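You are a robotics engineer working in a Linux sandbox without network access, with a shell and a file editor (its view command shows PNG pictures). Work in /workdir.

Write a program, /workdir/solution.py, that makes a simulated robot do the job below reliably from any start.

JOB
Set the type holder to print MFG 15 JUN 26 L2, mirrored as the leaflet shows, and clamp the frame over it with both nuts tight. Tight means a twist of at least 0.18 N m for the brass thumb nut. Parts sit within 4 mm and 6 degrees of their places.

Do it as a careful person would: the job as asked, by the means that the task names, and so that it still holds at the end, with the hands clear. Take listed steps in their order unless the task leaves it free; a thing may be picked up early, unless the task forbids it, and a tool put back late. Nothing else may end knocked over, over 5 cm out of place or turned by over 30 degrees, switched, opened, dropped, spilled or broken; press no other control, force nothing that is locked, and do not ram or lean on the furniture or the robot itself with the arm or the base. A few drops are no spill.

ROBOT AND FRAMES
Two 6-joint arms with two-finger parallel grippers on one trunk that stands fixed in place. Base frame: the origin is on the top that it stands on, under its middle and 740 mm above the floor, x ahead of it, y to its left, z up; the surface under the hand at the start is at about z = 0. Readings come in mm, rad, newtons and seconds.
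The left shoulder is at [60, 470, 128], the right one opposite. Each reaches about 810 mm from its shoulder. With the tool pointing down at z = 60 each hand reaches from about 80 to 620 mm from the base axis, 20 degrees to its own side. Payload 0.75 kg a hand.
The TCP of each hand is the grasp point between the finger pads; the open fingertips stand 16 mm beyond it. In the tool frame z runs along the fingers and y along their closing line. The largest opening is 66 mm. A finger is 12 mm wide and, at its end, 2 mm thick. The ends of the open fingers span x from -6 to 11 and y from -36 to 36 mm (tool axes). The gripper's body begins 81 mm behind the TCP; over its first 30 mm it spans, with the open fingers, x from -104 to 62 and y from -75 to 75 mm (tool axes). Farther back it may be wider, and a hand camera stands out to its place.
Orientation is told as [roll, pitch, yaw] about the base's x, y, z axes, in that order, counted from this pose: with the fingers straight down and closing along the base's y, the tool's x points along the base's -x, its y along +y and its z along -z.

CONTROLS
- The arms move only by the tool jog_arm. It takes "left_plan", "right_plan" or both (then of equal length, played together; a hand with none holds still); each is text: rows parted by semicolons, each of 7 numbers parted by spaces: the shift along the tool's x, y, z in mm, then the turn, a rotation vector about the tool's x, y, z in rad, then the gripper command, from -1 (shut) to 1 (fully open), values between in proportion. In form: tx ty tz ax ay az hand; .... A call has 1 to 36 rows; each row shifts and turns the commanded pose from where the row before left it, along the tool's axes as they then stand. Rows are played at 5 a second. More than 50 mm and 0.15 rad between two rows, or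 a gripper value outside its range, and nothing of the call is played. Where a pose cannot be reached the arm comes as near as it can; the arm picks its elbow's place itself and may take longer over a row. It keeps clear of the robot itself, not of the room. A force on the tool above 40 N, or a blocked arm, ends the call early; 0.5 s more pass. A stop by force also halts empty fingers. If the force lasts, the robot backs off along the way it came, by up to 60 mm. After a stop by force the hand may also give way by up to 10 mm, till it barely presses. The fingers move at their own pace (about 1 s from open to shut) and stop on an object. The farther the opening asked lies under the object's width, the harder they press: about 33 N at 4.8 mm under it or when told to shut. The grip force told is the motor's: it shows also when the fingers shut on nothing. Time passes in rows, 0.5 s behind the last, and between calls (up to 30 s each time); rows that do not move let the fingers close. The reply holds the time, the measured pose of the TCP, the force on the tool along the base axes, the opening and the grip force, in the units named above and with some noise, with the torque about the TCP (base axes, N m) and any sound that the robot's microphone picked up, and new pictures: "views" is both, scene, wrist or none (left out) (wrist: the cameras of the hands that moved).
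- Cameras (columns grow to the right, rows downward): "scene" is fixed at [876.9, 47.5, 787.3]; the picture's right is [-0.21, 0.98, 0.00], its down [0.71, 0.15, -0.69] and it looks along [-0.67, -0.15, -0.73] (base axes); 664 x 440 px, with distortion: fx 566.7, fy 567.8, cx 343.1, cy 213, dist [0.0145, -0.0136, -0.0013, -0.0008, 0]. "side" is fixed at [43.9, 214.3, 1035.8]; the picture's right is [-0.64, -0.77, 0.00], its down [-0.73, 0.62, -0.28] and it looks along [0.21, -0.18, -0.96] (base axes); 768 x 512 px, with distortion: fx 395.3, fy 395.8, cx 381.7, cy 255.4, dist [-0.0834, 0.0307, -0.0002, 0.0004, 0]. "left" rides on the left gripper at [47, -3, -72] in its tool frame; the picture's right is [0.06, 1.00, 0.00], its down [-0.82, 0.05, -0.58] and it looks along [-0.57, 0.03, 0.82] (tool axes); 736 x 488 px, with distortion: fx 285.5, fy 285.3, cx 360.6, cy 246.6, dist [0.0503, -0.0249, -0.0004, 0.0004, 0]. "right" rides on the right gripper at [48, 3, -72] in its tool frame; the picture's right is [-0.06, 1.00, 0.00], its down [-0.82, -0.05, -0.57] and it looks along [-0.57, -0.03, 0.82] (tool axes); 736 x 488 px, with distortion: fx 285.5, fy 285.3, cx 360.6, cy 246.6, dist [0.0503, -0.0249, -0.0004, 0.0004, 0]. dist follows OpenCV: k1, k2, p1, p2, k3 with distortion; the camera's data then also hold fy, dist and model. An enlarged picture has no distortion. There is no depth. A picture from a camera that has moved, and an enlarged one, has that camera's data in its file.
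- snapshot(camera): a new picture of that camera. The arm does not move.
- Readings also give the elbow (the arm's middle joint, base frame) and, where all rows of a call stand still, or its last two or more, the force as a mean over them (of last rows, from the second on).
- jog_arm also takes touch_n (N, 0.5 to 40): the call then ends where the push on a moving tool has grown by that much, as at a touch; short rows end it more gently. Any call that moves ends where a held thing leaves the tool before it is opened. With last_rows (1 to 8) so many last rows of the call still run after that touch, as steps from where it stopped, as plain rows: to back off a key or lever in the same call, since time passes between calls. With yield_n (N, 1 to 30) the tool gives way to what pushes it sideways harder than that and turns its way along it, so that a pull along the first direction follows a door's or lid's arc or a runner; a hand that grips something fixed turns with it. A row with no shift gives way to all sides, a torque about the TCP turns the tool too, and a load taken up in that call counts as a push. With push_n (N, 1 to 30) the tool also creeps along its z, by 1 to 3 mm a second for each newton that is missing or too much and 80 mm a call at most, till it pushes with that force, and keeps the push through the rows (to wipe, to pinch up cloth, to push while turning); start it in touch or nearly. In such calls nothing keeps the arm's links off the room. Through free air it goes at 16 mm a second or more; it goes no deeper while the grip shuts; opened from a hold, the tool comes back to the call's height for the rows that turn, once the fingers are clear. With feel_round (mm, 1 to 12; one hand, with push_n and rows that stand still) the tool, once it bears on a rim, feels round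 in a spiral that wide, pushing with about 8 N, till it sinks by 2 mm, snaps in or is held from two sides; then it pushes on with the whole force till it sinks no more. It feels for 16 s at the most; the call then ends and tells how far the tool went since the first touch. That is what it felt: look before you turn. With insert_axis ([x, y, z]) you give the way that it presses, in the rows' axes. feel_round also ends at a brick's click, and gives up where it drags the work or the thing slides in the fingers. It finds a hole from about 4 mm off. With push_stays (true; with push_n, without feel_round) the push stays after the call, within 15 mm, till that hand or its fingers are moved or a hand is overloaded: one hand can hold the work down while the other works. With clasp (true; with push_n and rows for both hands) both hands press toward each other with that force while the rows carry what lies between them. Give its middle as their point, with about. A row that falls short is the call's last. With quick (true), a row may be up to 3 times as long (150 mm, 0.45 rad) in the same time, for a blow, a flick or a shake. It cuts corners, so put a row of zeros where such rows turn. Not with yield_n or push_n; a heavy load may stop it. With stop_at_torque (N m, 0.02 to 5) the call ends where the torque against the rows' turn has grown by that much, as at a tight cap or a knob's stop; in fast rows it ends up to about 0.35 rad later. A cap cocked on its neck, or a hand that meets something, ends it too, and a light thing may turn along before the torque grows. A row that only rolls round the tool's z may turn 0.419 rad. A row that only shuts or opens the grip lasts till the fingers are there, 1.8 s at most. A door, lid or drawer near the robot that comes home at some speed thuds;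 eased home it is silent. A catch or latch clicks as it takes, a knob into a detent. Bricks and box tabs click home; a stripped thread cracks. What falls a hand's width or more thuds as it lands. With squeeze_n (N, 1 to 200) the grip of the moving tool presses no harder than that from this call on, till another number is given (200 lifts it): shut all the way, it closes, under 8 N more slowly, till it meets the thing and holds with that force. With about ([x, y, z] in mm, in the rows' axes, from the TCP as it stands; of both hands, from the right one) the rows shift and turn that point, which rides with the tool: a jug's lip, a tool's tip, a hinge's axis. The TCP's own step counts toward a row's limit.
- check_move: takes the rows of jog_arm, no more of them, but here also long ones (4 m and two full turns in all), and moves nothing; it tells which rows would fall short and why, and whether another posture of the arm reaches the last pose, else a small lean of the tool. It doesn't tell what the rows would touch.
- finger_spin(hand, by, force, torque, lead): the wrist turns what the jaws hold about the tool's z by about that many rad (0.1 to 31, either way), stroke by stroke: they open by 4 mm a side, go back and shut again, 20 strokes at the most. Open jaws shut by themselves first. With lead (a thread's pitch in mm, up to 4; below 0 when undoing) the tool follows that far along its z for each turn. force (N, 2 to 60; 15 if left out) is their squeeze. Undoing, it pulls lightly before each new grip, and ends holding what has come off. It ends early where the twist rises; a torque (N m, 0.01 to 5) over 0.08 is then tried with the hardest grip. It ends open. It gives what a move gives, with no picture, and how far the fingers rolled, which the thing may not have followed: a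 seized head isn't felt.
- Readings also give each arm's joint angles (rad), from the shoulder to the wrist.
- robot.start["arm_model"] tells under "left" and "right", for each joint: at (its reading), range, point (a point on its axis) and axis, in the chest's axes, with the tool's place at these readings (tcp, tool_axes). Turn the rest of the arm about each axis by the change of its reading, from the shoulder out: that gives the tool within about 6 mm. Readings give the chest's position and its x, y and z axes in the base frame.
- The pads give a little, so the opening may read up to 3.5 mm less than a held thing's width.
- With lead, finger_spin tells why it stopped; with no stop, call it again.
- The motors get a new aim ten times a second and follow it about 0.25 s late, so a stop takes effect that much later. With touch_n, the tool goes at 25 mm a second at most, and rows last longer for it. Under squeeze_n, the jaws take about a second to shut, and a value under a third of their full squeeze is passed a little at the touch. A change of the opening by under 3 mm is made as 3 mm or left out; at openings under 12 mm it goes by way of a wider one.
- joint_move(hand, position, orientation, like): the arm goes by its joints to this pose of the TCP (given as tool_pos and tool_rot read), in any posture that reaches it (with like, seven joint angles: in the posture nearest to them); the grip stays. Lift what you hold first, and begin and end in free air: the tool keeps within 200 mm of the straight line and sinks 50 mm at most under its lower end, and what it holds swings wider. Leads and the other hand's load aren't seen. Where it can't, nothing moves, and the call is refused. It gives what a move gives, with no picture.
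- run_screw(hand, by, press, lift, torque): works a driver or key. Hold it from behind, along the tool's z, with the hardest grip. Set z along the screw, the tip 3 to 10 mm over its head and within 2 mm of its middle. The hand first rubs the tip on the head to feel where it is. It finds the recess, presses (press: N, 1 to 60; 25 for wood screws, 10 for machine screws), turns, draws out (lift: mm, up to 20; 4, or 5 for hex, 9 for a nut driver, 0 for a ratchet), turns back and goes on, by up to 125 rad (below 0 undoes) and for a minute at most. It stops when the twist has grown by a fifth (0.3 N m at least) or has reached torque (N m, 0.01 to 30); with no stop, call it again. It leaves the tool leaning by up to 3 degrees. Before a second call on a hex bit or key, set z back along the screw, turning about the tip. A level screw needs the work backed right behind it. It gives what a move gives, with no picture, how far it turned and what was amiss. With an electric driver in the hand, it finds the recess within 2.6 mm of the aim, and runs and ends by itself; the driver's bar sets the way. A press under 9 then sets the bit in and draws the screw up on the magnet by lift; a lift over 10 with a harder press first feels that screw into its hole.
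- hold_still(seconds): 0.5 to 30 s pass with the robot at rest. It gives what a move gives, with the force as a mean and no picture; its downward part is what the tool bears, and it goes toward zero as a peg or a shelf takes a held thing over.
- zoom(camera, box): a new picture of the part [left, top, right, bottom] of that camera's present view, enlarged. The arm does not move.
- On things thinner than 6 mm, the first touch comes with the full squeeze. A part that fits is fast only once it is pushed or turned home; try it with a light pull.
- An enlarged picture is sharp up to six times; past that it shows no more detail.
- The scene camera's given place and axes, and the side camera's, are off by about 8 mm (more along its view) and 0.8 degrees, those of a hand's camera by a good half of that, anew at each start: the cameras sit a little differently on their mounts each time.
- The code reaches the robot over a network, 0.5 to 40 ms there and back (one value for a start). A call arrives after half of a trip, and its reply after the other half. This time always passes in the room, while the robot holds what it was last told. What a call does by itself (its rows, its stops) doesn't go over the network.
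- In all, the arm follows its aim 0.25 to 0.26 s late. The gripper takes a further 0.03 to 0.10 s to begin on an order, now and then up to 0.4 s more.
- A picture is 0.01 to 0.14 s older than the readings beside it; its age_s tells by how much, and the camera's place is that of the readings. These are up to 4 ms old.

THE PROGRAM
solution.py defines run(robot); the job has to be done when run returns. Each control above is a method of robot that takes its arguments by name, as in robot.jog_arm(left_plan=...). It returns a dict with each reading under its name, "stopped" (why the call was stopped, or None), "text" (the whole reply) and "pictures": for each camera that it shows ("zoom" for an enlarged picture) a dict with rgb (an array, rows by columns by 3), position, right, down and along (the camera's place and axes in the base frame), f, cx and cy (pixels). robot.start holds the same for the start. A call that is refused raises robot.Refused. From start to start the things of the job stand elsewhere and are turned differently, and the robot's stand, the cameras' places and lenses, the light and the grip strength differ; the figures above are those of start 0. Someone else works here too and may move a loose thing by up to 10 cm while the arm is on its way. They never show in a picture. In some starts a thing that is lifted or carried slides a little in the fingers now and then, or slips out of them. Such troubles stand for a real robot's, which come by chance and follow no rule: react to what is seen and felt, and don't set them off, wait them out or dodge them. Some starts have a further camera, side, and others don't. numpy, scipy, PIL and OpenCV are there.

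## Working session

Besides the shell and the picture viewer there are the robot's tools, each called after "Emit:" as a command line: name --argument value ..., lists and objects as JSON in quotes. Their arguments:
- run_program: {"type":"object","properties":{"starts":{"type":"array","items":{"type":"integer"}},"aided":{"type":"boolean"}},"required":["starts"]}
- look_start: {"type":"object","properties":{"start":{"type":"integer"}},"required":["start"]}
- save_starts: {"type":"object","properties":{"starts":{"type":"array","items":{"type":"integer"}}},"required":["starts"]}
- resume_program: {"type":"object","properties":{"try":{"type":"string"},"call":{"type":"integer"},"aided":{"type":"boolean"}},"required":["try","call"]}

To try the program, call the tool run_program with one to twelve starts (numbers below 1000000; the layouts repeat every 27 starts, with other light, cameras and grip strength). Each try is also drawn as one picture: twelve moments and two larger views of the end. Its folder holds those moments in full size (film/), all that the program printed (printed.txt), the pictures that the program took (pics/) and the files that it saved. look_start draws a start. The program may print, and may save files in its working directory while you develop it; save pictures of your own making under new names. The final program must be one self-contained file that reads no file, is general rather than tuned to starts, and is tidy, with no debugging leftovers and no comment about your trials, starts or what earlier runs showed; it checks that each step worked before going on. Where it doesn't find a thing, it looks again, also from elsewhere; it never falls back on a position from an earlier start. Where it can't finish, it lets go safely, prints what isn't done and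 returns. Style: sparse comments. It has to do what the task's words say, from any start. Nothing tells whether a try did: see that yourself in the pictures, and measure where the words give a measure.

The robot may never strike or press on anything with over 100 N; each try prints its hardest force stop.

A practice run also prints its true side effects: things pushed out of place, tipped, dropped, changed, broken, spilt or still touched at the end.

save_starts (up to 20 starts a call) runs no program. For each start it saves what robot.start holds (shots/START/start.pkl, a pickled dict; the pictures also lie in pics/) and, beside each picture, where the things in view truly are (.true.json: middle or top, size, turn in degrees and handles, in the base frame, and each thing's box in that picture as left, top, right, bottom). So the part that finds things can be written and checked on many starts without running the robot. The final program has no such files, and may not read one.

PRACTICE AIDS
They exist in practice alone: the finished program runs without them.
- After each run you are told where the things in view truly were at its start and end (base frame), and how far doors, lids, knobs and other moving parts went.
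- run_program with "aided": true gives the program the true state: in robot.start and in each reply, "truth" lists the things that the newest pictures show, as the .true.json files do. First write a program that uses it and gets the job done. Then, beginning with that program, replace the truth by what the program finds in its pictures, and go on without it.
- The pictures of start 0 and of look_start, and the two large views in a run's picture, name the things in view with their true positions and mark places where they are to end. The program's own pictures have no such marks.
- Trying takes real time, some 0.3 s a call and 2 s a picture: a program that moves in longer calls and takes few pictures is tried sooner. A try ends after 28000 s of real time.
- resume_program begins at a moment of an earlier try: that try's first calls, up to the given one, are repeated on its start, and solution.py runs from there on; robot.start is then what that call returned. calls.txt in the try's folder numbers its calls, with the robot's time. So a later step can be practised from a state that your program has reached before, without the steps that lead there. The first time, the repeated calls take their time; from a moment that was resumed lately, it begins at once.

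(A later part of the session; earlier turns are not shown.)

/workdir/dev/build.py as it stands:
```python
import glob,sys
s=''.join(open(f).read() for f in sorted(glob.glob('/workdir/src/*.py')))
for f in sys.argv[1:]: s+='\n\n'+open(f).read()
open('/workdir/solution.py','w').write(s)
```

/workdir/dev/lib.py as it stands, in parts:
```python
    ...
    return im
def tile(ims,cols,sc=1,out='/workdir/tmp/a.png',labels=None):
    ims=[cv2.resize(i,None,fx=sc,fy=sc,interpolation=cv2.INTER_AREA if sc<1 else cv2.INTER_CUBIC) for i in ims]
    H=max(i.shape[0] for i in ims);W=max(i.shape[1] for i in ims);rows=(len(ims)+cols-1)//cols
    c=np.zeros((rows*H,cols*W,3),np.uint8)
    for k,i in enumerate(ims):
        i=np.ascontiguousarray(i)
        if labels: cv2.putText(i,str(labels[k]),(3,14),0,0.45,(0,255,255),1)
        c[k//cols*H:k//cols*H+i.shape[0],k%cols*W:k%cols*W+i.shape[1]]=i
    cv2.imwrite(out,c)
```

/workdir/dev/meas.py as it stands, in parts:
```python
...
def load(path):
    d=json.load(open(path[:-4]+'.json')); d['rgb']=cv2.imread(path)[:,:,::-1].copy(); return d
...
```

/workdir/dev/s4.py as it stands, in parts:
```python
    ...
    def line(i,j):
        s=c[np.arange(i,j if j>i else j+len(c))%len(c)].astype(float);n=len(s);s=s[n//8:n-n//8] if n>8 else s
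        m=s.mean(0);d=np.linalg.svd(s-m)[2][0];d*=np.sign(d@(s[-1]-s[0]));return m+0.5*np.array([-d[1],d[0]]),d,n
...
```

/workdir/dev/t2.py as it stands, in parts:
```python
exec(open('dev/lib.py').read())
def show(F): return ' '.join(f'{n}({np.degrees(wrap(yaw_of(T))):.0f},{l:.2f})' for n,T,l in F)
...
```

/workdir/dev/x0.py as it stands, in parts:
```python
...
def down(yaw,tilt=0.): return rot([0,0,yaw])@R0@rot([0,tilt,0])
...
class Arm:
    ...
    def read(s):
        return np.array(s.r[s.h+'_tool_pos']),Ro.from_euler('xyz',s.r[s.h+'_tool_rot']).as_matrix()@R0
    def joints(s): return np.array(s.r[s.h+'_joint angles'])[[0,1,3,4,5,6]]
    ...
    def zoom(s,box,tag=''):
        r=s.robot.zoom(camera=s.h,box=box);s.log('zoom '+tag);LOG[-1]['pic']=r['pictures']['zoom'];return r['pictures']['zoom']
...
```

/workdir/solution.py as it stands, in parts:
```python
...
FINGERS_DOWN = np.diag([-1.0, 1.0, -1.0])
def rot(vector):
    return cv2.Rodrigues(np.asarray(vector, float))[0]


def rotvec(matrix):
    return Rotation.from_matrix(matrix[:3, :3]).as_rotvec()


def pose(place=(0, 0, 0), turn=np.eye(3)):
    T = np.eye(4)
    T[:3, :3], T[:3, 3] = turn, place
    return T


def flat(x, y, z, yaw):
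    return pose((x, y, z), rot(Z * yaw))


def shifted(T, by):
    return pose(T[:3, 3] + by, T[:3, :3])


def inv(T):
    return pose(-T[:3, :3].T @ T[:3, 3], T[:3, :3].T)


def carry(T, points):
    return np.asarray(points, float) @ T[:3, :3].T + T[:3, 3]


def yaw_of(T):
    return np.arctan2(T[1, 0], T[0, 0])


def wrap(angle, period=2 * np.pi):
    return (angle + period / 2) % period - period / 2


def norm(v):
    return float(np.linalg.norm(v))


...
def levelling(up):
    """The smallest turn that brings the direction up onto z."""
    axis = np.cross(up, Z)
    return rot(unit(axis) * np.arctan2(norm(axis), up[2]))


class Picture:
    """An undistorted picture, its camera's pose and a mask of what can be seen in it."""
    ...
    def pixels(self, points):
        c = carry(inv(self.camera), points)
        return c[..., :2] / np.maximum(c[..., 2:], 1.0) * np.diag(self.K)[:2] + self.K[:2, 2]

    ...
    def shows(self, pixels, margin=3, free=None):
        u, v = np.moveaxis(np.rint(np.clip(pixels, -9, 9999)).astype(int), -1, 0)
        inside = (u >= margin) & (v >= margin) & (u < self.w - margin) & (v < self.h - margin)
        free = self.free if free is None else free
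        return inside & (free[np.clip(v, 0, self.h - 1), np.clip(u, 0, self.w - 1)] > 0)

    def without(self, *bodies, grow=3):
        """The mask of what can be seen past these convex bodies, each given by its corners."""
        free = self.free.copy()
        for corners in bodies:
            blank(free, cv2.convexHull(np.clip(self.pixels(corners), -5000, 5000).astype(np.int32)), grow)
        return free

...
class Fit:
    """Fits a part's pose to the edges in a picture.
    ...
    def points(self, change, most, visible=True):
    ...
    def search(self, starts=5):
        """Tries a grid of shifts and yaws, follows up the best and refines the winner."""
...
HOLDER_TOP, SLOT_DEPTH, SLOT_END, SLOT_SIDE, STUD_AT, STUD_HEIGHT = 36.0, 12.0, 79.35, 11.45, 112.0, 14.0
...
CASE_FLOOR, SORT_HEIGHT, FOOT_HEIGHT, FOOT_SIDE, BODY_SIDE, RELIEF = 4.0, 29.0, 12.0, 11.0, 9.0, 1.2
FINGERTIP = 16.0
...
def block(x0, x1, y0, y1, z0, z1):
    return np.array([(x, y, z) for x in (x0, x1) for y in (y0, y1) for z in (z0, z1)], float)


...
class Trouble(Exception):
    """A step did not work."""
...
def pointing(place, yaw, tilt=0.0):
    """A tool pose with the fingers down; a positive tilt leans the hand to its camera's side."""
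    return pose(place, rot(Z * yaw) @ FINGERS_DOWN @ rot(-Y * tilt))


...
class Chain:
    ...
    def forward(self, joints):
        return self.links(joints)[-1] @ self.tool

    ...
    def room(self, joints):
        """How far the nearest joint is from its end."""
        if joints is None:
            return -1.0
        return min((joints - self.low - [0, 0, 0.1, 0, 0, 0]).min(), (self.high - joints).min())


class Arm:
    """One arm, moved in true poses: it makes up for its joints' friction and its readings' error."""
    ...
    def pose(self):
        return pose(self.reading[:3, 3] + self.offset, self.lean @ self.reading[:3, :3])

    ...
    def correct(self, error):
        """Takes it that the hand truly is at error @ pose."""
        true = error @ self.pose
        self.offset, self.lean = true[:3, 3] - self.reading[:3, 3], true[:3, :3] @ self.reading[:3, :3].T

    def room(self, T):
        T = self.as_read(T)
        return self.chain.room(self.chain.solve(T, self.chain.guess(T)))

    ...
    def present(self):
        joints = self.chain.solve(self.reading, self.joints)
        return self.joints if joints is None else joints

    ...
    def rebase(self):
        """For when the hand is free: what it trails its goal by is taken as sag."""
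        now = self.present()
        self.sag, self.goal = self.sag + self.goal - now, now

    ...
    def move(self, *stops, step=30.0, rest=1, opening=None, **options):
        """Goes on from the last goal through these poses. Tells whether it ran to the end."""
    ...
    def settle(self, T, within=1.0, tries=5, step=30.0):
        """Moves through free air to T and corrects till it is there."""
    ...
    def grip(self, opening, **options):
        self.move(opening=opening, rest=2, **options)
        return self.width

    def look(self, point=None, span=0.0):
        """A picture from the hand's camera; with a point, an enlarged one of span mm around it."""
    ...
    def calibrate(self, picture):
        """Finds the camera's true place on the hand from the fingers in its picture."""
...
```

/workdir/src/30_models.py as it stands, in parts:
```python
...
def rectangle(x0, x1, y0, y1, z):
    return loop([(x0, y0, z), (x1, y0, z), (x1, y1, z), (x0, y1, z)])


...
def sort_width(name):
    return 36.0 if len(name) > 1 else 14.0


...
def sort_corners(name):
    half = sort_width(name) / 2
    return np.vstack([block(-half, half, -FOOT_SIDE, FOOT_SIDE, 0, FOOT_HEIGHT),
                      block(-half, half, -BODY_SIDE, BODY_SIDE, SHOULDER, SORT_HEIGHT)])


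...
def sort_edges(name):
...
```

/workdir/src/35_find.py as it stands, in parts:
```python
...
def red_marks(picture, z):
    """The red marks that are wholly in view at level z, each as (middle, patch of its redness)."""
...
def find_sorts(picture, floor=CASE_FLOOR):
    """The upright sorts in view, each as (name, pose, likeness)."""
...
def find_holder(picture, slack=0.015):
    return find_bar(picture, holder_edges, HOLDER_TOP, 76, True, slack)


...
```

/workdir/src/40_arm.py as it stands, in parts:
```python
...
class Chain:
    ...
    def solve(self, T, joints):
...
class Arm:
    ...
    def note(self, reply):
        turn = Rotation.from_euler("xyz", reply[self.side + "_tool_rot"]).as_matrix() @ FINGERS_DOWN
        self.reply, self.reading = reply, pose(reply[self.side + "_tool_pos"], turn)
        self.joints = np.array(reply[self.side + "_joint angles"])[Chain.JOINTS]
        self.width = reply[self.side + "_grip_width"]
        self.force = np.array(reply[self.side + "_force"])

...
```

```bash
cd /workdir; cat > src/50_bench.py <<'E'


class Bench:
    """The two arms and what is known of the holder."""

    PARKS = {"left": pointing((250, 330, 240), -0.6), "right": pointing((250, -340, 240), 0.6)}

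    def __init__(self, robot):
        self.robot = robot
        self.left, self.right = Arm(robot, "left"), Arm(robot, "right")
        self.holder = None
        self.row = []

    def prepare(self):
        for arm in (self.right, self.left):
            seen = arm.calibrate(Picture(self.robot.start["pictures"][arm.side]))
            self.park(arm)
            if seen < 0.85 and arm.calibrate(Picture(self.robot.snapshot(camera=arm.side)["pictures"][arm.side])) < 0.7 > seen:
                raise Trouble(f"the {arm.side} camera doesn't show its fingers")
        self.locate_holder()

    def park(self, arm):
        self.travel(arm, self.PARKS[arm.side], 150, within=30)

    def travel(self, arm, T, height, within=3.0, step=30.0):
        """Goes to T with the TCP at least this high on the way."""
        arm.rebase()
        here = arm.pose
        stops = [shifted(P, Z * (height - P[2, 3])) for P in (here, T) if P[2, 3] < height - 2]
        if norm((T - here)[:2, 3]) < 20:
            stops = []
        if not arm.move(*stops, T, step=step):
            raise Trouble(f"the {arm.side} arm was stopped on its way")
        if norm((T - arm.pose)[:3, 3]) > within:
            arm.settle(T, within)

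    def fixed_pictures(self):
        for camera in ("scene", "side"):
            if camera in self.robot.start["pictures"]:
                yield Picture(self.robot.snapshot(camera=camera)["pictures"][camera])

    def locate_holder(self):
        """Takes the holder's yaw from a fixed camera and its place from the left hand's."""
        arm = self.left
        rough = next(filter(None, map(find_holder, self.fixed_pictures())), None)
        middle = rough.pose[:2, 3] if rough else np.array([240.0, -20.0])
        for aside in ((0, 40), (-50, 60), (60, 60)):
            self.travel(arm, pointing((*(middle + aside), 200), 0), 200, within=15)
            fit = find_holder(arm.look(), 0.05)
            if fit:
                break
        else:
            raise Trouble("the holder wasn't found")
        level = levelling(fit.pose[:3, 2]) @ fit.pose[:3, :3]
        yaw = yaw_of(rough.pose if rough else level)
        reach = rot(Z * yaw) @ fit.pose[:3, :3].T @ (fit.pose - arm.pose)[:3, 3]
        self.holder = flat(*(arm.pose[:3, 3] + reach)[:2], HOLDER_TOP, yaw)
        arm.correct(self.holder @ inv(fit.pose))

    def in_holder(self, u, v=0.0, z=0.0):
        return self.holder @ pose((u, v, z))

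    def row_bodies(self):
        return [carry(self.in_holder(u, 0, -SLOT_DEPTH), sort_corners(name)) for name, u in self.row]

    def sight_holder(self, arm, spread, *bodies, model=holder_edges):
        """Corrects the arm's readings by a look at the holder; bodies hide parts of it."""
        picture = arm.look()
        turn = 0.004 + spread / 300
        fit = Fit(picture, model, self.holder, [spread, spread, spread, turn, turn, turn],
                  carry(inv(self.holder), arm.pose[:3, 3]), picture.without(*self.row_bodies(), *bodies)).search()
        if fit.score < 0.5 or fit.count < 40:
            raise Trouble("the holder wasn't seen clearly")
        arm.correct(self.holder @ inv(fit.pose))
        picture.camera = arm.pose @ arm.mount
        return picture
E
cat > src/60_sorts.py <<'E'


class Compositor:
    """Sets the line with the left hand."""

    OPEN, CARRY = 36.0, 100.0

    def __init__(self, bench):
        self.bench, self.arm = bench, bench.left
        self.known = []
        self.case_yaw = yaw_of(bench.holder)

    def survey(self, x, y):
        arm = self.arm
        self.bench.travel(arm, pointing((x, y, 220), 0), 150, within=15)
        zooms = []
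        for middle, _ in list(red_marks(arm.look(), CASE_FLOOR + SORT_HEIGHT)):
            spot = np.r_[middle, CASE_FLOOR + SORT_HEIGHT]
            if len(zooms) < 6 and not any(zoom.shows(zoom.pixels(spot + block(-24, 24, -24, 24, 0, 0))).all() for zoom in zooms):
                zooms.append(arm.look(spot, 170))
                for sort in find_sorts(zooms[-1]):
                    self.remember(*sort)
        yaws = [yaw_of(T) for name, T, _ in self.known if name != "1"]
        if yaws:
            self.case_yaw = min(yaws, key=lambda yaw: abs(wrap(np.array(yaws) - yaw)).sum())

    def remember(self, name, T, likeness):
        if not any(norm((T - other)[:2, 3]) < 15 and before > likeness for _, other, before in self.known):
            self.forget(T)
            self.known.append((name, T, likeness))

    def forget(self, T):
        self.known = [sort for sort in self.known if norm((T - sort[1])[:2, 3]) > 15]

    def facing(self, name, T):
        """The 1 looks the same turned round, so it is taken to stand like the others."""
        turned = name == "1" and abs(wrap(yaw_of(T) - self.case_yaw)) > np.pi / 2
        return T @ flat(0, 0, 0, np.pi * turned)

    @staticmethod
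    def hold(name, tilt):
        """The hand's pose in a sort's frame."""
        return pointing((-2.5 if len(name) == 1 else 0, 0, 17), 0, tilt) @ pose(-FINGERTIP)

    def free_end(self):
        name, u = self.bench.row[-1] if self.bench.row else (None, SLOT_END)
        return u - (sort_width(name) / 2 if name else 0)

    def measure(self, name, guess, spread, span=60):
        picture = self.arm.look(carry(guess, (0, 0, 20)), span)
        return Fit(picture, sort_edges(name), guess, spread, (0, 0, 24)).search(3)

    def pick(self, name, rough, tilt):
        arm, hold = self.arm, self.hold(name, tilt)
        arm.opening = self.OPEN
        self.bench.travel(arm, shifted(self.facing(name, rough) @ hold, Z * 60), self.CARRY, within=5)
        near = [s for s in find_sorts(arm.look(carry(rough, (0, 0, 25)), 110)) if s[0] == name]
        self.forget(rough)
        if not near:
            raise Trouble(f"{name} isn't where it was")
        T = self.facing(name, min(near, key=lambda s: norm((s[1] - rough)[:2, 3]))[1])
        arm.settle(shifted(T @ hold, Z * 22), 2)
        fit = self.measure(name, T, [3, 3, 3, 0.025, 0.025, 0.06])
        if fit.score < 0.55:
            raise Trouble(f"{name} wasn't seen clearly")
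        middle = carry(fit.pose, (0, 0, 24))
        error = pose(middle, levelling(fit.pose[:3, 2])) @ pose(-middle)
        arm.correct(error)
        T = error @ fit.pose
        arm.settle(shifted(T @ hold, Z * 8), 1.2, 3, step=10)
        arm.settle(T @ hold, 1.0, 3, step=10)
        held = inv(arm.pose) @ T
        arm.grip(0)
        arm.move(shifted(T @ hold, Z * 12), step=8)
        return pose(held[:3, 3] * (1, 0, 1), inv(hold)[:3, :3])

    def check_held(self, name, held):
        arm = self.arm
        if not 12.5 < arm.width < 19:
            raise Trouble(f"{name} isn't in the fingers")
        fit = self.measure(name, arm.pose @ held, [2, 0.7, 2, 0.015, 0.08, 0.015])
        if fit.score < 0.45:
            raise Trouble(f"{name} isn't seen in the fingers")
        return inv(arm.pose) @ fit.pose

    def insert(self, name, held, side):
        """Dips one edge of the foot into the slot, brings it to the wall and rights it on the way down."""
        arm, bench = self.arm, self.bench
        half = sort_width(name) / 2
        home = self.free_end() - half
        gap = min(5.0, (home - half + SLOT_END) / 2)

        def at(inside, depth, roll, ahead=0.0):
            edge = bench.in_holder(home - gap + ahead, side * (SLOT_SIDE - inside), -depth)
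            return edge @ pose(turn=rot(-X * side * roll)) @ pose((0, -side * FOOT_SIDE, 0)) @ inv(held)

        bench.travel(arm, at(3, -32, 0.14), self.CARRY, step=25)
        held = self.check_held(name, held)
        bench.sight_holder(arm, 5, carry(arm.pose @ held, sort_corners(name)))
        arm.settle(at(3, -22, 0.14), 1.0)
        arm.settle(at(3, -5, 0.14), 1.0, step=8)
        bench.sight_holder(arm, 1, carry(arm.pose @ held, sort_corners(name)))
        arm.settle(at(3, -2.5, 0.14), 0.8, step=5)
        arm.rebase()
        arm.move(at(3, 1.8, 0.14), at(-3, 2.2, 0.14), at(-3, 6, 0.07), at(-1.5, 10, 0), at(0.45, 13.5, 0), step=2)
        sunk = -(inv(bench.holder) @ arm.pose @ held)[2, 3]
        if sunk < SLOT_DEPTH - 2:
            arm.move(at(0.45, -25, 0), step=10)
            return False
        arm.move(at(0.45, 12, 0), at(0.45, 12, 0, gap + 2.5), step=2)
        u = (inv(bench.holder) @ arm.pose @ held)[0, 3]
        arm.move(at(0.45, 12.5, 0, u - home + gap), step=2)
        arm.grip(28)
        arm.move(shifted(arm.pose, Z * 20), shifted(arm.pose, Z * 45), step=12)
        bench.row.append((name, u))
        return True

    def set_sort(self, name):
        arm, bench = self.arm, self.bench
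        home = bench.in_holder(self.free_end() - sort_width(name) / 2 + 4, 0, -SLOT_DEPTH)
        tilt = next((t for t in (0.2, 0.3, 0.4, 0.5) if arm.room(shifted(home @ self.hold(name, t), Z * 50)) > 0.25), 0.6)
        rough = max((s for s in self.known if s[0] == name), key=lambda s: s[2])[1]
        held = self.pick(name, rough, tilt)
        for side in (1, -1, 1):
            if self.insert(name, held, side):
                break
        else:
            raise Trouble(f"{name} didn't go into the slot")
        bench.sight_holder(arm, 2)
        fit = self.measure(name, bench.in_holder(bench.row[-1][1], 0, -SLOT_DEPTH), [2, 0.5, 1, 0.02, 0.02, 0.02])
        bench.row[-1] = name, (inv(bench.holder) @ fit.pose)[0, 3]

    def set_line(self):
        self.survey(170, 250)
        self.survey(300, 250)
        for name in LINE:
            self.set_sort(name)
E
cat > dev/debug.py <<'E'
import pickle,os,sys,time
np.set_printoptions(precision=1,suppress=True,linewidth=200)
os.makedirs('ov',exist_ok=True);_log=open('log.txt','w',buffering=1);_n=[0];_B=[];_M=[]
def log(*a): print(*a,file=_log)
def _where():
    f=sys._getframe(2);out=[]
    while f and len(out)<2:
        if f.f_code.co_name not in('_move','_search','search','<lambda>','<listcomp>','_grip','grip','measure'):out.append(f.f_code.co_name)
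        f=f.f_back
    return '<'.join(out)
def _pp(T): return f'{T[:3,3]} {np.degrees(rotvec(T))}'
_om=Arm.move
def _move(self,*stops,**k):
    q0=self.present();ok=_om(self,*stops,**k);goal=self.chain.forward(self.goal)
    miss=self.reading[:3,3]-goal[:3,3];r=np.degrees(rotvec(self.reading[:3,:3]@goal[:3,:3].T))
    log(f"{self.reply['clock']:.0f} {self.side[0]} {_where()} at{self.pose[:3,3]} miss{miss}{r} F{self.force} w{self.width}",'' if ok else 'STOP '+str(self.reply['stopped']),*[l for l in self.reply['text'].split('\n') if not l.startswith(('left_','right_','chest','clock','left joints','right joints'))])
    _M.append((self.side,_where(),q0,self.goal,self.sag,self.play,self.present()));return ok
Arm.move=_move
_os=Fit.search
def _search(self,*a,**k):
    _os(self,*a,**k);p=self.picture;_n[0]+=1;w=_where()
    if not w.startswith('calibrate'):
        im=p.rgb[:,:,::-1].copy();im[self.free==0]//=2
        try:
            for q in self.points(self.change,600)[1]: cv2.circle(im,(int(q[0]*16),int(q[1]*16)),14,(255,0,255),-1,cv2.LINE_AA,4)
        except Exception: pass
        cv2.imwrite(f'ov/{_n[0]:03d}.jpg',im,[1,88])
        log(f"   fit{_n[0]} {w} s{self.score:.2f} n{self.count} d{self.change[:3]}{np.degrees(self.change[3:])} e{self.error[:3]}",'H:'+_pp(inv(_B[0].holder)@self.pose) if _B and _B[0].holder is not None and 'sight' not in w else '')
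    return self
Fit.search=_search
_ob=Bench.__init__
def _bi(self,r): _ob(self,r);_B.append(self)
Bench.__init__=_bi
_ot=Trouble.__init__
def _ti(self,*a): _ot(self,*a);log('!!',*a)
Trouble.__init__=_ti
_run=run
def run(robot):
    try:_run(robot)
    finally: pickle.dump(_M,open('moves.pkl','wb'))
E
cat > dev/e3.py <<'E'
def run(robot):
    b=Bench(robot);b.prepare();log(_pp(b.holder));c=Compositor(b)
    c.set_line()
    print(b.row)
E
python3 dev/build.py dev/e3.py dev/debug.py; python3 -c "import ast;ast.parse(open('/workdir/solution.py').read())"
```

```text
(no output)
```

Emit:
run_program --starts '[11]'

```text
start 11: the program crashed; ended at 251 s after 210 calls; force stops 0; side effects: none; picture: runs/011_start11/film.png
truly, at the start (base frame, mm): mfg type middle [259.0, 252.0, 19.0], turned -111.0 degrees; figure one type middle [134.0, 238.0, 19.0], turned -111.0 degrees; figure five type middle [165.0, 164.0, 19.0], turned -111.0 degrees; june type middle [227.0, 327.0, 19.0], turned -111.0 degrees; figure two type middle [175.0, 347.0, 19.0], turned -111.0 degrees; figure six type middle [218.0, 144.0, 19.0], turned -111.0 degrees; letter l type middle [207.0, 272.0, 19.0], turned -111.0 degrees; figure two type middle [238.0, 198.0, 19.0], turned -111.0 degrees; clamp frame middle [263.0, -333.0, 17.0], turned -81.0 degrees; brass thumb nut middle [174.0, -79.0, 6.0], turned -83.0 degrees; brass thumb nut middle [298.0, -74.0, 6.0], turned -166.0 degrees; sealed box carton middle [550.0, -490.0, 65.0], turned -86.0 degrees; figure three type middle [280.0, 307.0, 19.0], turned -111.0 degrees; frame rest middle [263.0, -333.0, 7.0], turned -81.0 degrees; type case middle [196.0, 245.0, 6.0], turned -111.0 degrees; figure seven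 type middle [154.0, 292.0, 19.0], turned -111.0 degrees
truly, at the end (base frame, mm): mfg type middle [235.0, -111.0, 39.0], turned -90.0 degrees; figure one type middle [235.0, -86.0, 39.0], turned -90.0 degrees; figure five type middle [235.0, -71.0, 39.0], turned -90.0 degrees; june type middle [235.0, -45.0, 39.0], turned -90.0 degrees; figure two type middle [173.0, 325.0, 19.0], turned -160.0 degrees; figure six type middle [218.0, 144.0, 19.0], turned -111.0 degrees; letter l type middle [207.0, 272.0, 19.0], turned -111.0 degrees; figure two type middle [238.0, 198.0, 19.0], turned -111.0 degrees; clamp frame middle [263.0, -333.0, 17.0], turned -81.0 degrees; brass thumb nut middle [174.0, -79.0, 6.0], turned -83.0 degrees; brass thumb nut middle [298.0, -74.0, 6.0], turned -166.0 degrees; frame rest middle [263.0, -333.0, 7.0], turned -81.0 degrees; exp type middle [113.0, 184.0, 19.0], turned -111.0 degrees; july type middle [186.0, 218.0, 19.0], turned -111.0 degrees; leaflet middle [494.0, -102.0, 133.0], turned -77.0 degrees; type case middle [196.0, 245.0, 6.0], turned -111.0 degrees
Traceback (most recent call last):
  File "solution.py", line 1091, in run
    try:_run(robot)
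        ~~~~^^^^^^^
  File "solution.py", line 1049, in run
    c.set_line()
    ~~~~~~~~~~^^
  File "solution.py", line 1044, in set_line
    self.set_sort(name)
    ~~~~~~~~~~~~~^^^^^^
  File "solution.py", line 1032, in set_sort
    if self.insert(name, held, side):
       ~~~~~~~~~~~^^^^^^^^^^^^^^^^^^
  File "solution.py", line 1005, in insert
    held = self.check_held(name, held)
  File "solution.py", line 987, in check_held
    raise Trouble(f"{name} isn't in the fingers")
<run_path>.Trouble: 2 isn't in the fingers
```

```bash
cd /workdir; grep -v find_ runs/011_start11/log.txt | cut -c1-190 | sed -n '12,48p'; echo ...; tail -16 runs/011_start11/log.txt | cut -c1-200
```

```text
24 l settle<pick at[258.9 252.1  44.2] miss[-2.6  1.5 -2.4][0.4 0.4 0.1] F[-5.3  3.4 -0.6] w36.0 
25 l settle<pick at[261.1 250.4  48.4] miss[-0.4 -0.2  1.8][ 0.  -0.   0.1] F[ 0.2 -0.1 -5.8] w36.0 
26 l settle<pick at[264.3 249.2  39.1] miss[ 2.8 -1.4  0.5][-0.3 -0.2  0.2] F[-0.1  0.7  2.3] w36.0 
27 l settle<pick at[261.9 250.4  40.1] miss[ 0.4 -0.2  1.5][-0.  -0.3 -0.3] F[ 5.6 -5.4 -3.2] w36.0 
28 l settle<pick at[261.5 250.   38.1] miss[-0.  -0.6 -0.5][-0.2 -0.   0.2] F[ 0.2 -1.6  3.6] w36.0 
29 l pick<set_sort at[261.1 250.3  37.6] miss[-0.4 -0.3 -1. ][-0.1  0.1  0.1] F[-1.1  1.   2.8] w16.0 
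30 l pick<set_sort at[258.8 252.9  47.8] miss[-2.7  2.3 -2.8][ 0.4  0.4 -0.1] F[-0.3 -0.1 -5.9] w16.0 
35 l travel<insert at[ 234.3 -113.    94.1] miss[ 0.5  0.2 -8. ][ 1.1 -0.2 -0.2] F[-5.2 17.5 -2.7] w16.0 
36 l settle<travel at[ 232.9 -113.7   97.3] miss[-0.9 -0.5 -4.8][0.2 0.3 0.1] F[  3.7 -13.3  -1. ] w16.0 
37 l settle<travel at[ 233.5 -113.3  110.5] miss[-0.3 -0.1  8.4][-0.3 -0.1 -0.2] F[-2.7  5.9 -2.5] w16.0 
38 l settle<travel at[ 234.3 -112.6   95. ] miss[ 0.5  0.6 -7.1][ 0.2 -0.   0.3] F[ 3.  -7.3 -2.3] w16.0 
39 l settle<travel at[ 234.3 -112.   104.5] miss[0.5 1.2 2.4][-0.2 -0.2  0.1] F[-4.9 16.1 -3.3] w16.0 
   fit12 check_held<insert s0.62 n284 d[1.1 1.2 0.6][-0.7  0.6 -0.6] e[0.  0.  0.1] H:[56.1 -0.9 36.4] [-8.5  0.3 -0.5]
   fit13 sight_holder<insert s0.99 n181 d[-0.   2.6  1.7][-1.8 -0.7  0.4] e[1.1 0.2 0.3] 
40 l settle<insert at[ 233.3 -114.    88.9] miss[ 0.  -2.7 -2.8][0.2 0.3 0.2] F[  7.4 -21.8   1.4] w16.0 
41 l settle<insert at[ 233.  -110.8   92.1] miss[-0.3  0.5  0.4][-0.  -0.1 -0.1] F[  7.5 -22.8   1.3] w16.0 
42 l settle<insert at[ 232.4 -110.6   74.4] miss[-0.9  0.7 -0.3][0.1 0.2 0. ] F[-6.4 12.3 -2.1] w16.0 
43 l settle<insert at[ 233.9 -110.5   74.4] miss[ 0.6  0.8 -0.3][ 0.2 -0.3  0.1] F[-3.3  7.5 -0.3] w16.0 
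44 l settle<insert at[ 233.5 -112.6   74.5] miss[ 0.2 -1.3 -0.2][-0.3 -0.1  0.1] F[ 1.2 -8.   1.4] w16.0 
45 l settle<insert at[ 232.9 -110.9   75. ] miss[-0.4  0.4  0.3][ 0.1  0.1 -0. ] F[ 3.1 -6.7  1.1] w16.0 
   fit14 sight_holder<insert s0.97 n169 d[ 0.  -0.1 -0.4][ 0.1 -0.1  0.1] e[0.7 0.1 0.2] 
46 l settle<insert at[ 233.4 -112.    73.1] miss[ 0.1 -0.6  1. ][ 0.  -0.1  0. ] F[ 4.1 -7.9  3. ] w16.0 
47 l settle<insert at[ 232.3 -111.8   72.9] miss[-1.  -0.4  0.8][ 0.   0.2 -0.1] F[  5.  -14.9  -0.6] w16.0 
48 l settle<insert at[ 233.3 -111.1   70.8] miss[-0.   0.3 -1.3][-0.  -0.2  0. ] F[  6.8 -21.1  -0.3] w16.0 
49 l settle<insert at[ 232.6 -111.1   74.3] miss[-0.7  0.3  2.2][-0.   0.1 -0.1] F[-7.4 17.2 -2.2] w16.0 
50 l settle<insert at[ 234.1 -110.6   72.3] miss[0.8 0.8 0.2][ 0.1  0.2 -0.1] F[-4.1 10.3 -0.4] w16.0 
56 l insert<set_sort at[ 234.3 -114.    69.2] miss[ 3.1 -2.6 14.4][-1.5 -0.7 -0.2] F[  3.7 -12.6   8.3] w16.0 
58 l insert<set_sort at[ 232.  -110.5   95.4] miss[0.8 0.9 2.1][-0.1 -0.3 -0.1] F[-1.4  6.4 -3.8] w16.0 
59 l travel<insert at[ 226.5 -115.4   97.2] miss[-3.1 -2.2 -4.8][ 0.1  0.1 -0.5] F[  6.2 -20.5   1.2] w16.0 
60 l settle<travel at[ 230.  -111.    98.1] miss[ 0.4  2.2 -3.9][1.  0.1 0.2] F[ 0.9 -4.6 -4.4] w16.0 
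61 l settle<travel at[ 229.1 -114.3  104.2] miss[-0.5 -1.1  2.2][-0.4  0.2  0.3] F[  4.6 -15.1  -0.9] w16.0 
   fit15 check_held<insert s0.63 n288 d[0.9 1.1 0.4][-0.8  0.6 -0.7] e[0.  0.  0.1] H:[58.3  2.6 36.2] [ 7.   0.2 -0.4]
   fit16 sight_holder<insert s0.97 n179 d[-1.5 -1.   0.9][-0.1  0.  -0.5] e[1.  0.2 0.3] 
62 l settle<insert at[ 231.  -112.8   94.5] miss[ 1.8 -1.3  3. ][-0.3 -0.8  0.1] F[  5.2 -18.1   1.5] w16.0 
63 l settle<insert at[ 227.5 -110.8   91.5] miss[-1.7  0.7 -0. ][-0.2  0.7  0.1] F[  3.8 -19.6   1.2] w16.0 
64 l settle<insert at[ 230.3 -110.4   93.5] miss[1.1 1.1 2. ][ 0.  -0.2  0. ] F[-3.8 16.3 -2.1] w16.0 
65 l settle<insert at[ 229.3 -111.6   91.4] miss[ 0.1 -0.1 -0.1][-0.1  0.2  0. ] F[-4.1 15.8 -2.3] w16.0 
...
233 l insert<set_sort at[228.4 -45.9  93.2] miss[-1.6  3.3 -6.6][ 0.7  0.2 -0.3] F[ 0.2 -0.9 -5.2] w28.0 
   fit39 sight_holder<set_sort s0.87 n207 d[-1.4 -0.6  0.7][-0.2 -0.1 -0.3] e[1.3 0.2 0.2] 
   fit40 set_sort<set_line s0.78 n345 d[ 1.7  0.3 -0.2][0.4 0.  0.2] e[0.1 0.  0.1] H:[ -3.3   0.5 -12.2] [0.4 0.  0.2]
237 l travel<pick at[179.2 339.7 103.1] miss[ 3.4 -4.8  5.7][-1.5 -1.2  0.5] F[ 2.  -0.6  3.3] w35.6 
238 l settle<travel at[175.7 345.4  97.3] miss[-0.1  0.9 -0.1][ 0.2 -0.2 -0. ] F[ 0.8 -0.6  2.8] w35.6 
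239 l settle<pick at[176.6 343.9  60.9] miss[-1.4 -2.2  1.5][-0.3  0.1  0.1] F[-0.1 -2.6  2.3] w35.6 
240 l settle<pick at[178.3 345.9  58.4] miss[ 0.3 -0.2 -1. ][ 0.2 -0.1 -0. ] F[ 1.3 -1.8  2.9] w35.6 
   fit41 pick<set_sort s0.74 n211 d[ 0.9 -1.1 -1.5][ 1.4  2.1 -0.6] e[0.1 0.  0.1] H:[-400.   -55.2  -33.4] [  1.8   1.8 -20.5]
242 l settle<pick at[176.8 346.4  47.4] miss[0.2 0.8 3.5][-0.2  0.4  0. ] F[1.2 0.3 3.6] w35.6 
242 l settle<pick at[176.7 346.4  47.3] miss[ 0.  0. -0.][ 0. -0. -0.] F[1.  1.4 3.3] w35.6 STOP None left hand out of reach, approached as far as the arm can: row 1 (row 1: the arm would meet the rob
243 l settle<pick at[176.6 346.5  47.2] miss[ 0.  0. -0.][ 0. -0. -0.] F[2.4 1.2 2.6] w35.6 STOP None left hand out of reach, approached as far as the arm can: row 1 (row 1: the arm would meet the rob
244 l pick<set_sort at[176.4 346.3  46. ] miss[-0.2 -0.2 -1.2][-0.1 -0.2  0. ] F[0.1 2.7 3.2] w0.0 
245 l pick<set_sort at[175.9 345.6  46.7] miss[-0.7 -0.  -1.2][ 0.1 -0.2 -0. ] F[ 0.4 -0.5 -0.6] w0.0 
250 l travel<insert at[236.4 -15.1 101.3] miss[  0.9   4.8 -12.5][ 1.7  0.4 -0.5] F[-4.2 11.2 -1.5] w0.0 
251 l settle<travel at[236.3 -20.4 111.7] miss[ 0.8 -0.5 -2.1][0.1 0.4 0.1] F[ 1.4 -2.  -4.5] w0.0 
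!! 2 isn't in the fingers
```

```bash
cd /workdir; grep -m1 'would meet' runs/011_start11/log.txt | cut -c100-400; python3 - <<'E'
import pickle,numpy as np
np.set_printoptions(precision=0,suppress=True,linewidth=220,formatter=dict(float=lambda v:'%5.0f'%v))
M=pickle.load(open('runs/011_start11/moves.pkl','rb'))
pa=None
for k,(s,w,q0,goal,sag,play,q) in enumerate(M):
    aim=goal+sag+play
    if s=='left' and pa is not None and (7<k<36): print(k,w[:12].ljust(12),'daim',np.clip((aim-pa)*1e3,-999,999),'dq',np.clip((q-q0)*1e3,-999,999),'e',(aim-q)*1e3)
    if s=='left':pa=aim
E
```

```text
ne left hand out of reach, approached as far as the arm can: row 1 (row 1: the arm would meet the robot's body; short by 3.0 mm and 0.0 rad)
8 settle<pick  daim [   50     9    33   -62   -74    64] dq [   44     4    41   -58   -82    57] e [    6     5     6     5     3     5]
9 settle<pick  daim [   -8     5   -14     8    11     5] dq [    1     7    -1     1     8     9] e [   -3     3    -7    11     6     1]
10 settle<pick  daim [   -2   -22    -7     1    -0    -7] dq [   -0    -7    -8    -2     6     2] e [   -5   -12    -5    13     0    -8]
11 settle<pick  daim [   -2    45    19    10   -38   -17] dq [   -6    29     6    14   -39   -20] e [   -1     4     7    10     1    -5]
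12 settle<pick  daim [   11   -24     6   -10     6     7] dq [    5    -9     5    -8     5     2] e [    5   -12     8     7     2    -0]
13 settle<pick  daim [   -8    24     1    10    -4     2] dq [   -1     5     3     9    -7    -0] e [   -2     8     6     8     5     2]
14 pick<set_sor daim [    0     0     0     0     0     0] dq [    1     2    -1    -2     3     1] e [   -2     5     7    10     2     0]
15 pick<set_sor daim [   -0   -49   -23   -17    48    16] dq [   -0   -31    -8   -15    46    15] e [   -2   -13    -8     7     4     1]
16 travel<inser daim [  520   999  -999   -68   743   999] dq [  515   999  -999   -78   768   999] e [    2   -26    32    17   -21     0]
17 settle<trave daim [   -9   -53    46    16   -28    -4] dq [   -2   -27    44    13   -30     0] e [   -5   -52    34    19   -19    -4]
18 settle<trave daim [   -1    -6   -10   -10     8    -1] dq [   -0    -2   -39    -2    30     0] e [   -5   -56    64    12   -42    -6]
19 settle<trave daim [   -0    -4    41    -2   -29    -2] dq [   -0   -16    82    -3   -58    -3] e [   -5   -44    23    14   -13    -5]
20 settle<trave daim [    7    32   -53     8    35     4] dq [   -0    -5   -21     0    20    -1] e [    3    -6    -9    22     2     0]
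21 settle<inser daim [  -17   -52   110    28   -83   -10] dq [   -9    -6    62    30   -62     2] e [   -2   -51    36    17   -19    -9]
22 settle<inser daim [   -1   -27    42    -8   -18    -9] dq [   -0   -32    51    -4   -22   -12] e [   -3   -46    28    13   -15    -6]
23 settle<inser daim [   -1    20    58     9   -57   -10] dq [   -1    -3    65     6   -57   -10] e [   -3   -23    21    16   -14    -6]
24 settle<inser daim [   -0     3   -13    -9     4     0] dq [    1     1    -4    -9     1     2] e [   -4   -21    12    16   -11    -8]
25 settle<inser daim [   -1     2    -3    12    -0    -2] dq [   -0     1    -1     6    -8    -2] e [   -4   -21    10    22    -3    -8]
26 settle<inser daim [   -1     0    -2     0     8    -0] dq [   -1    -1     0     1     9    -1] e [   -4   -19     7    21    -4    -8]
27 settle<inser daim [   10     0    16    -9   -17     5] dq [    3     4    -2    -6    -7     4] e [    4   -20    18    15    -9    -5]
28 settle<inser daim [   -8   -24    11     8    -7    -6] dq [    0    -2     4     5    -1    -1] e [   -4   -43    25    19   -15    -9]
29 settle<inser daim [   -1    -3     7    -8    -6    -1] dq [    0    -7    20    -6   -16    -2] e [   -5   -38    13    16    -5    -9]
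30 settle<inser daim [   -1    24   -18     9    13     3] dq [   -1     1   -14     5    15    -1] e [   -5   -15     8    21    -6    -5]
31 settle<inser daim [   -0     3     7    -7    -7     1] dq [   -3     4    -1     2     0    -3] e [   -3   -16    16    12   -14    -1]
32 insert<set_s daim [   58   -79   165  -141  -165    43] dq [   49   -77   155  -144  -165    36] e [    7   -18    26    15   -14     6]
33 insert<set_s daim [    0   -12  -113    -2   121     9] dq [    2    -2   -88    -3   114    12] e [    5   -28     1    15    -6     2]
34 travel<inser daim [   48   -20    26  -135   -29    46] dq [   53   -10    17  -132   -31    42] e [    0   -38    10    12    -5     7]
35 settle<trave daim [  -12   -10     3    -3     8     4] dq [   -5    -3    -0    -6    18     7] e [   -6   -46    14    15   -14     4]
```

```bash
cd /workdir; cat > dev/e4.py <<'E'
def run(robot):
    b=Bench(robot);rng=np.random.default_rng(1);out=[]
    for a in (b.right,b.left):
        start=pose(a.reading[:3,3]+[0,0,3],FINGERS_DOWN);a.sag=a.chain.solve(start,a.goal)-a.goal
        a.FRICTION=np.zeros(6);a.move(b.PARKS[a.side])
    for a,T in ((b.left,pointing((220,230,120),-1.57,0.3)),(b.left,pointing((240,-20,120),-1.57,0.3)),(b.left,pointing((240,-110,120),-1.57,0.3)),(b.right,pointing((240,-160,120),1.57,0))):
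        if a is b.right: b.left.move(b.PARKS['left'])
        a.move(T);q0=a.goal.copy();rows=[]
        for k in range(36):
            q=q0+rng.uniform(-1,1,6)*np.array([12,28,18,10,10,8])*1e-3
            a.path=lambda stops,step,a=a,q=q:[a.goal+(q-a.goal)*s for s in ((0.34,0.67,1) if k%2 else (1,))]
            a.move(rest=1);r1=(a.joints.copy(),a.present())
            if k%3==0: a.note(robot.hold_still(seconds=0.7))
            rows.append((q+a.sag,*r1,a.joints.copy()))
        del a.path;out.append(np.array(rows))
    pickle.dump(out,open('steps.pkl','wb'))
E
python3 dev/build.py dev/e4.py dev/debug.py
```

```text
(no output)
```

Emit:
run_program --starts '[16]'

```text
start 16: the program ran to its end; ended at 240 s after 199 calls; force stops 0; side effects: none; picture: runs/012_start16/film.png
truly, at the start (base frame, mm): mfg type middle [349.0, 263.0, 19.0], turned -93.0 degrees; figure one type middle [234.0, 210.0, 19.0], turned -93.0 degrees; figure five type middle [287.0, 150.0, 19.0], turned -93.0 degrees; june type middle [295.0, 324.0, 19.0], turned -93.0 degrees; figure two type middle [239.0, 326.0, 19.0], turned -93.0 degrees; figure six type middle [343.0, 147.0, 19.0], turned -93.0 degrees; letter l type middle [293.0, 266.0, 19.0], turned -93.0 degrees; figure two type middle [346.0, 205.0, 19.0], turned -93.0 degrees; clamp frame middle [305.0, -340.0, 17.0], turned -63.0 degrees; brass thumb nut middle [373.0, 38.0, 6.0], turned -83.0 degrees; brass thumb nut middle [292.0, -59.0, 6.0], turned -83.0 degrees; exp type middle [232.0, 152.0, 19.0], turned -93.0 degrees; leaflet middle [529.0, -124.0, 133.0], turned -89.0 degrees; july type middle [290.0, 208.0, 19.0], turned -93.0 degrees; figure seven type middle [237.0, 268.0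, 19.0], turned -93.0 degrees; type case middle [291.0, 237.0, 6.0], turned -93.0 degrees
truly, at the end (base frame, mm): mfg type middle [349.0, 263.0, 19.0], turned -93.0 degrees; figure one type middle [234.0, 210.0, 19.0], turned -93.0 degrees; figure five type middle [287.0, 150.0, 19.0], turned -93.0 degrees; june type middle [295.0, 324.0, 19.0], turned -93.0 degrees; figure two type middle [239.0, 326.0, 19.0], turned -93.0 degrees; figure six type middle [343.0, 147.0, 19.0], turned -93.0 degrees; letter l type middle [293.0, 266.0, 19.0], turned -93.0 degrees; figure two type middle [346.0, 205.0, 19.0], turned -93.0 degrees; clamp frame middle [305.0, -340.0, 17.0], turned -63.0 degrees; brass thumb nut middle [373.0, 38.0, 6.0], turned -83.0 degrees; brass thumb nut middle [292.0, -59.0, 6.0], turned -83.0 degrees; frame rest middle [305.0, -340.0, 7.0], turned -63.0 degrees; figure seven type middle [237.0, 268.0, 19.0], turned -93.0 degrees; figure three type middle [351.0, 321.0, 19.0], turned -93.0 degrees; july type middle [290.0, 208.0, 19.0], turned -93.0 degrees; type case middle [291.0, 237.0, 6.0], turned -93.0 degrees
```

```bash
cd /workdir; cat > dev/j1.py <<'E'
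exec(open('dev/lib.py').read())
O=pickle.load(open('runs/012_start16/steps.pkl','rb'))
W=250;im=np.full((4*W,6*W,3),255,np.uint8)
for i,o in enumerate(O):
    aim,q1,qp,q2=o.transpose(1,0,2);print(i,'q',q1.mean(0),'pose-joint sd',((qp-q1)*1e3).std(0),'creep',abs((q2-q1)[::3]*1e3).max(0))
    pull=(aim[1:]-q2[:-1])*1e3;e=(aim[1:]-q1[1:])*1e3
    for j in range(6):
        c=np.array([j*W+W//2,i*W+W//2]);cv2.rectangle(im,(j*W,i*W),(j*W+W,i*W+W),(0,0,0));m=np.median(e[:,j])
        for g in (-20,-10,0,10,20): cv2.line(im,(j*W,c[1]+g*4),(j*W+W,c[1]+g*4),(220,220,220))
        cv2.line(im,(c[0]-60,c[1]+120),(c[0]+60,c[1]-120),(200,200,200));cv2.putText(im,f'j{j} m{m:.0f}',(j*W+4,i*W+14),0,.45,(0,0,0))
        for k,(a,b) in enumerate(zip(pull[:,j]-m,e[:,j]-m)): cv2.circle(im,(int(c[0]+2*a),int(c[1]-4*b)),3,(255,0,0) if k%2 else (0,0,255),-1)
cv2.imwrite('tmp/a.png',im)
E
python3 dev/j1.py
```

```text
0 q [ 0.85 -0.31  2.29  0.24  0.95 -0.84] pose-joint sd [1.1  0.78 0.93 1.09 0.9  1.76] creep [2. 2. 2. 2. 0. 0.]
1 q [ 1.17  0.41  1.4   0.13  1.07 -0.44] pose-joint sd [0.72 0.78 1.18 1.15 1.25 1.19] creep [2. 0. 2. 4. 1. 3.]
2 q [ 1.24  0.78  0.79  0.1   1.31 -0.35] pose-joint sd [0.7  1.05 1.67 0.9  1.34 0.89] creep [1. 1. 4. 2. 3. 2.]
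3 q [ 1.04  0.04  1.89 -0.    1.21 -0.53] pose-joint sd [0.63 0.74 0.73 0.74 0.99 1.07] creep [0. 1. 4. 4. 0. 2.]
```

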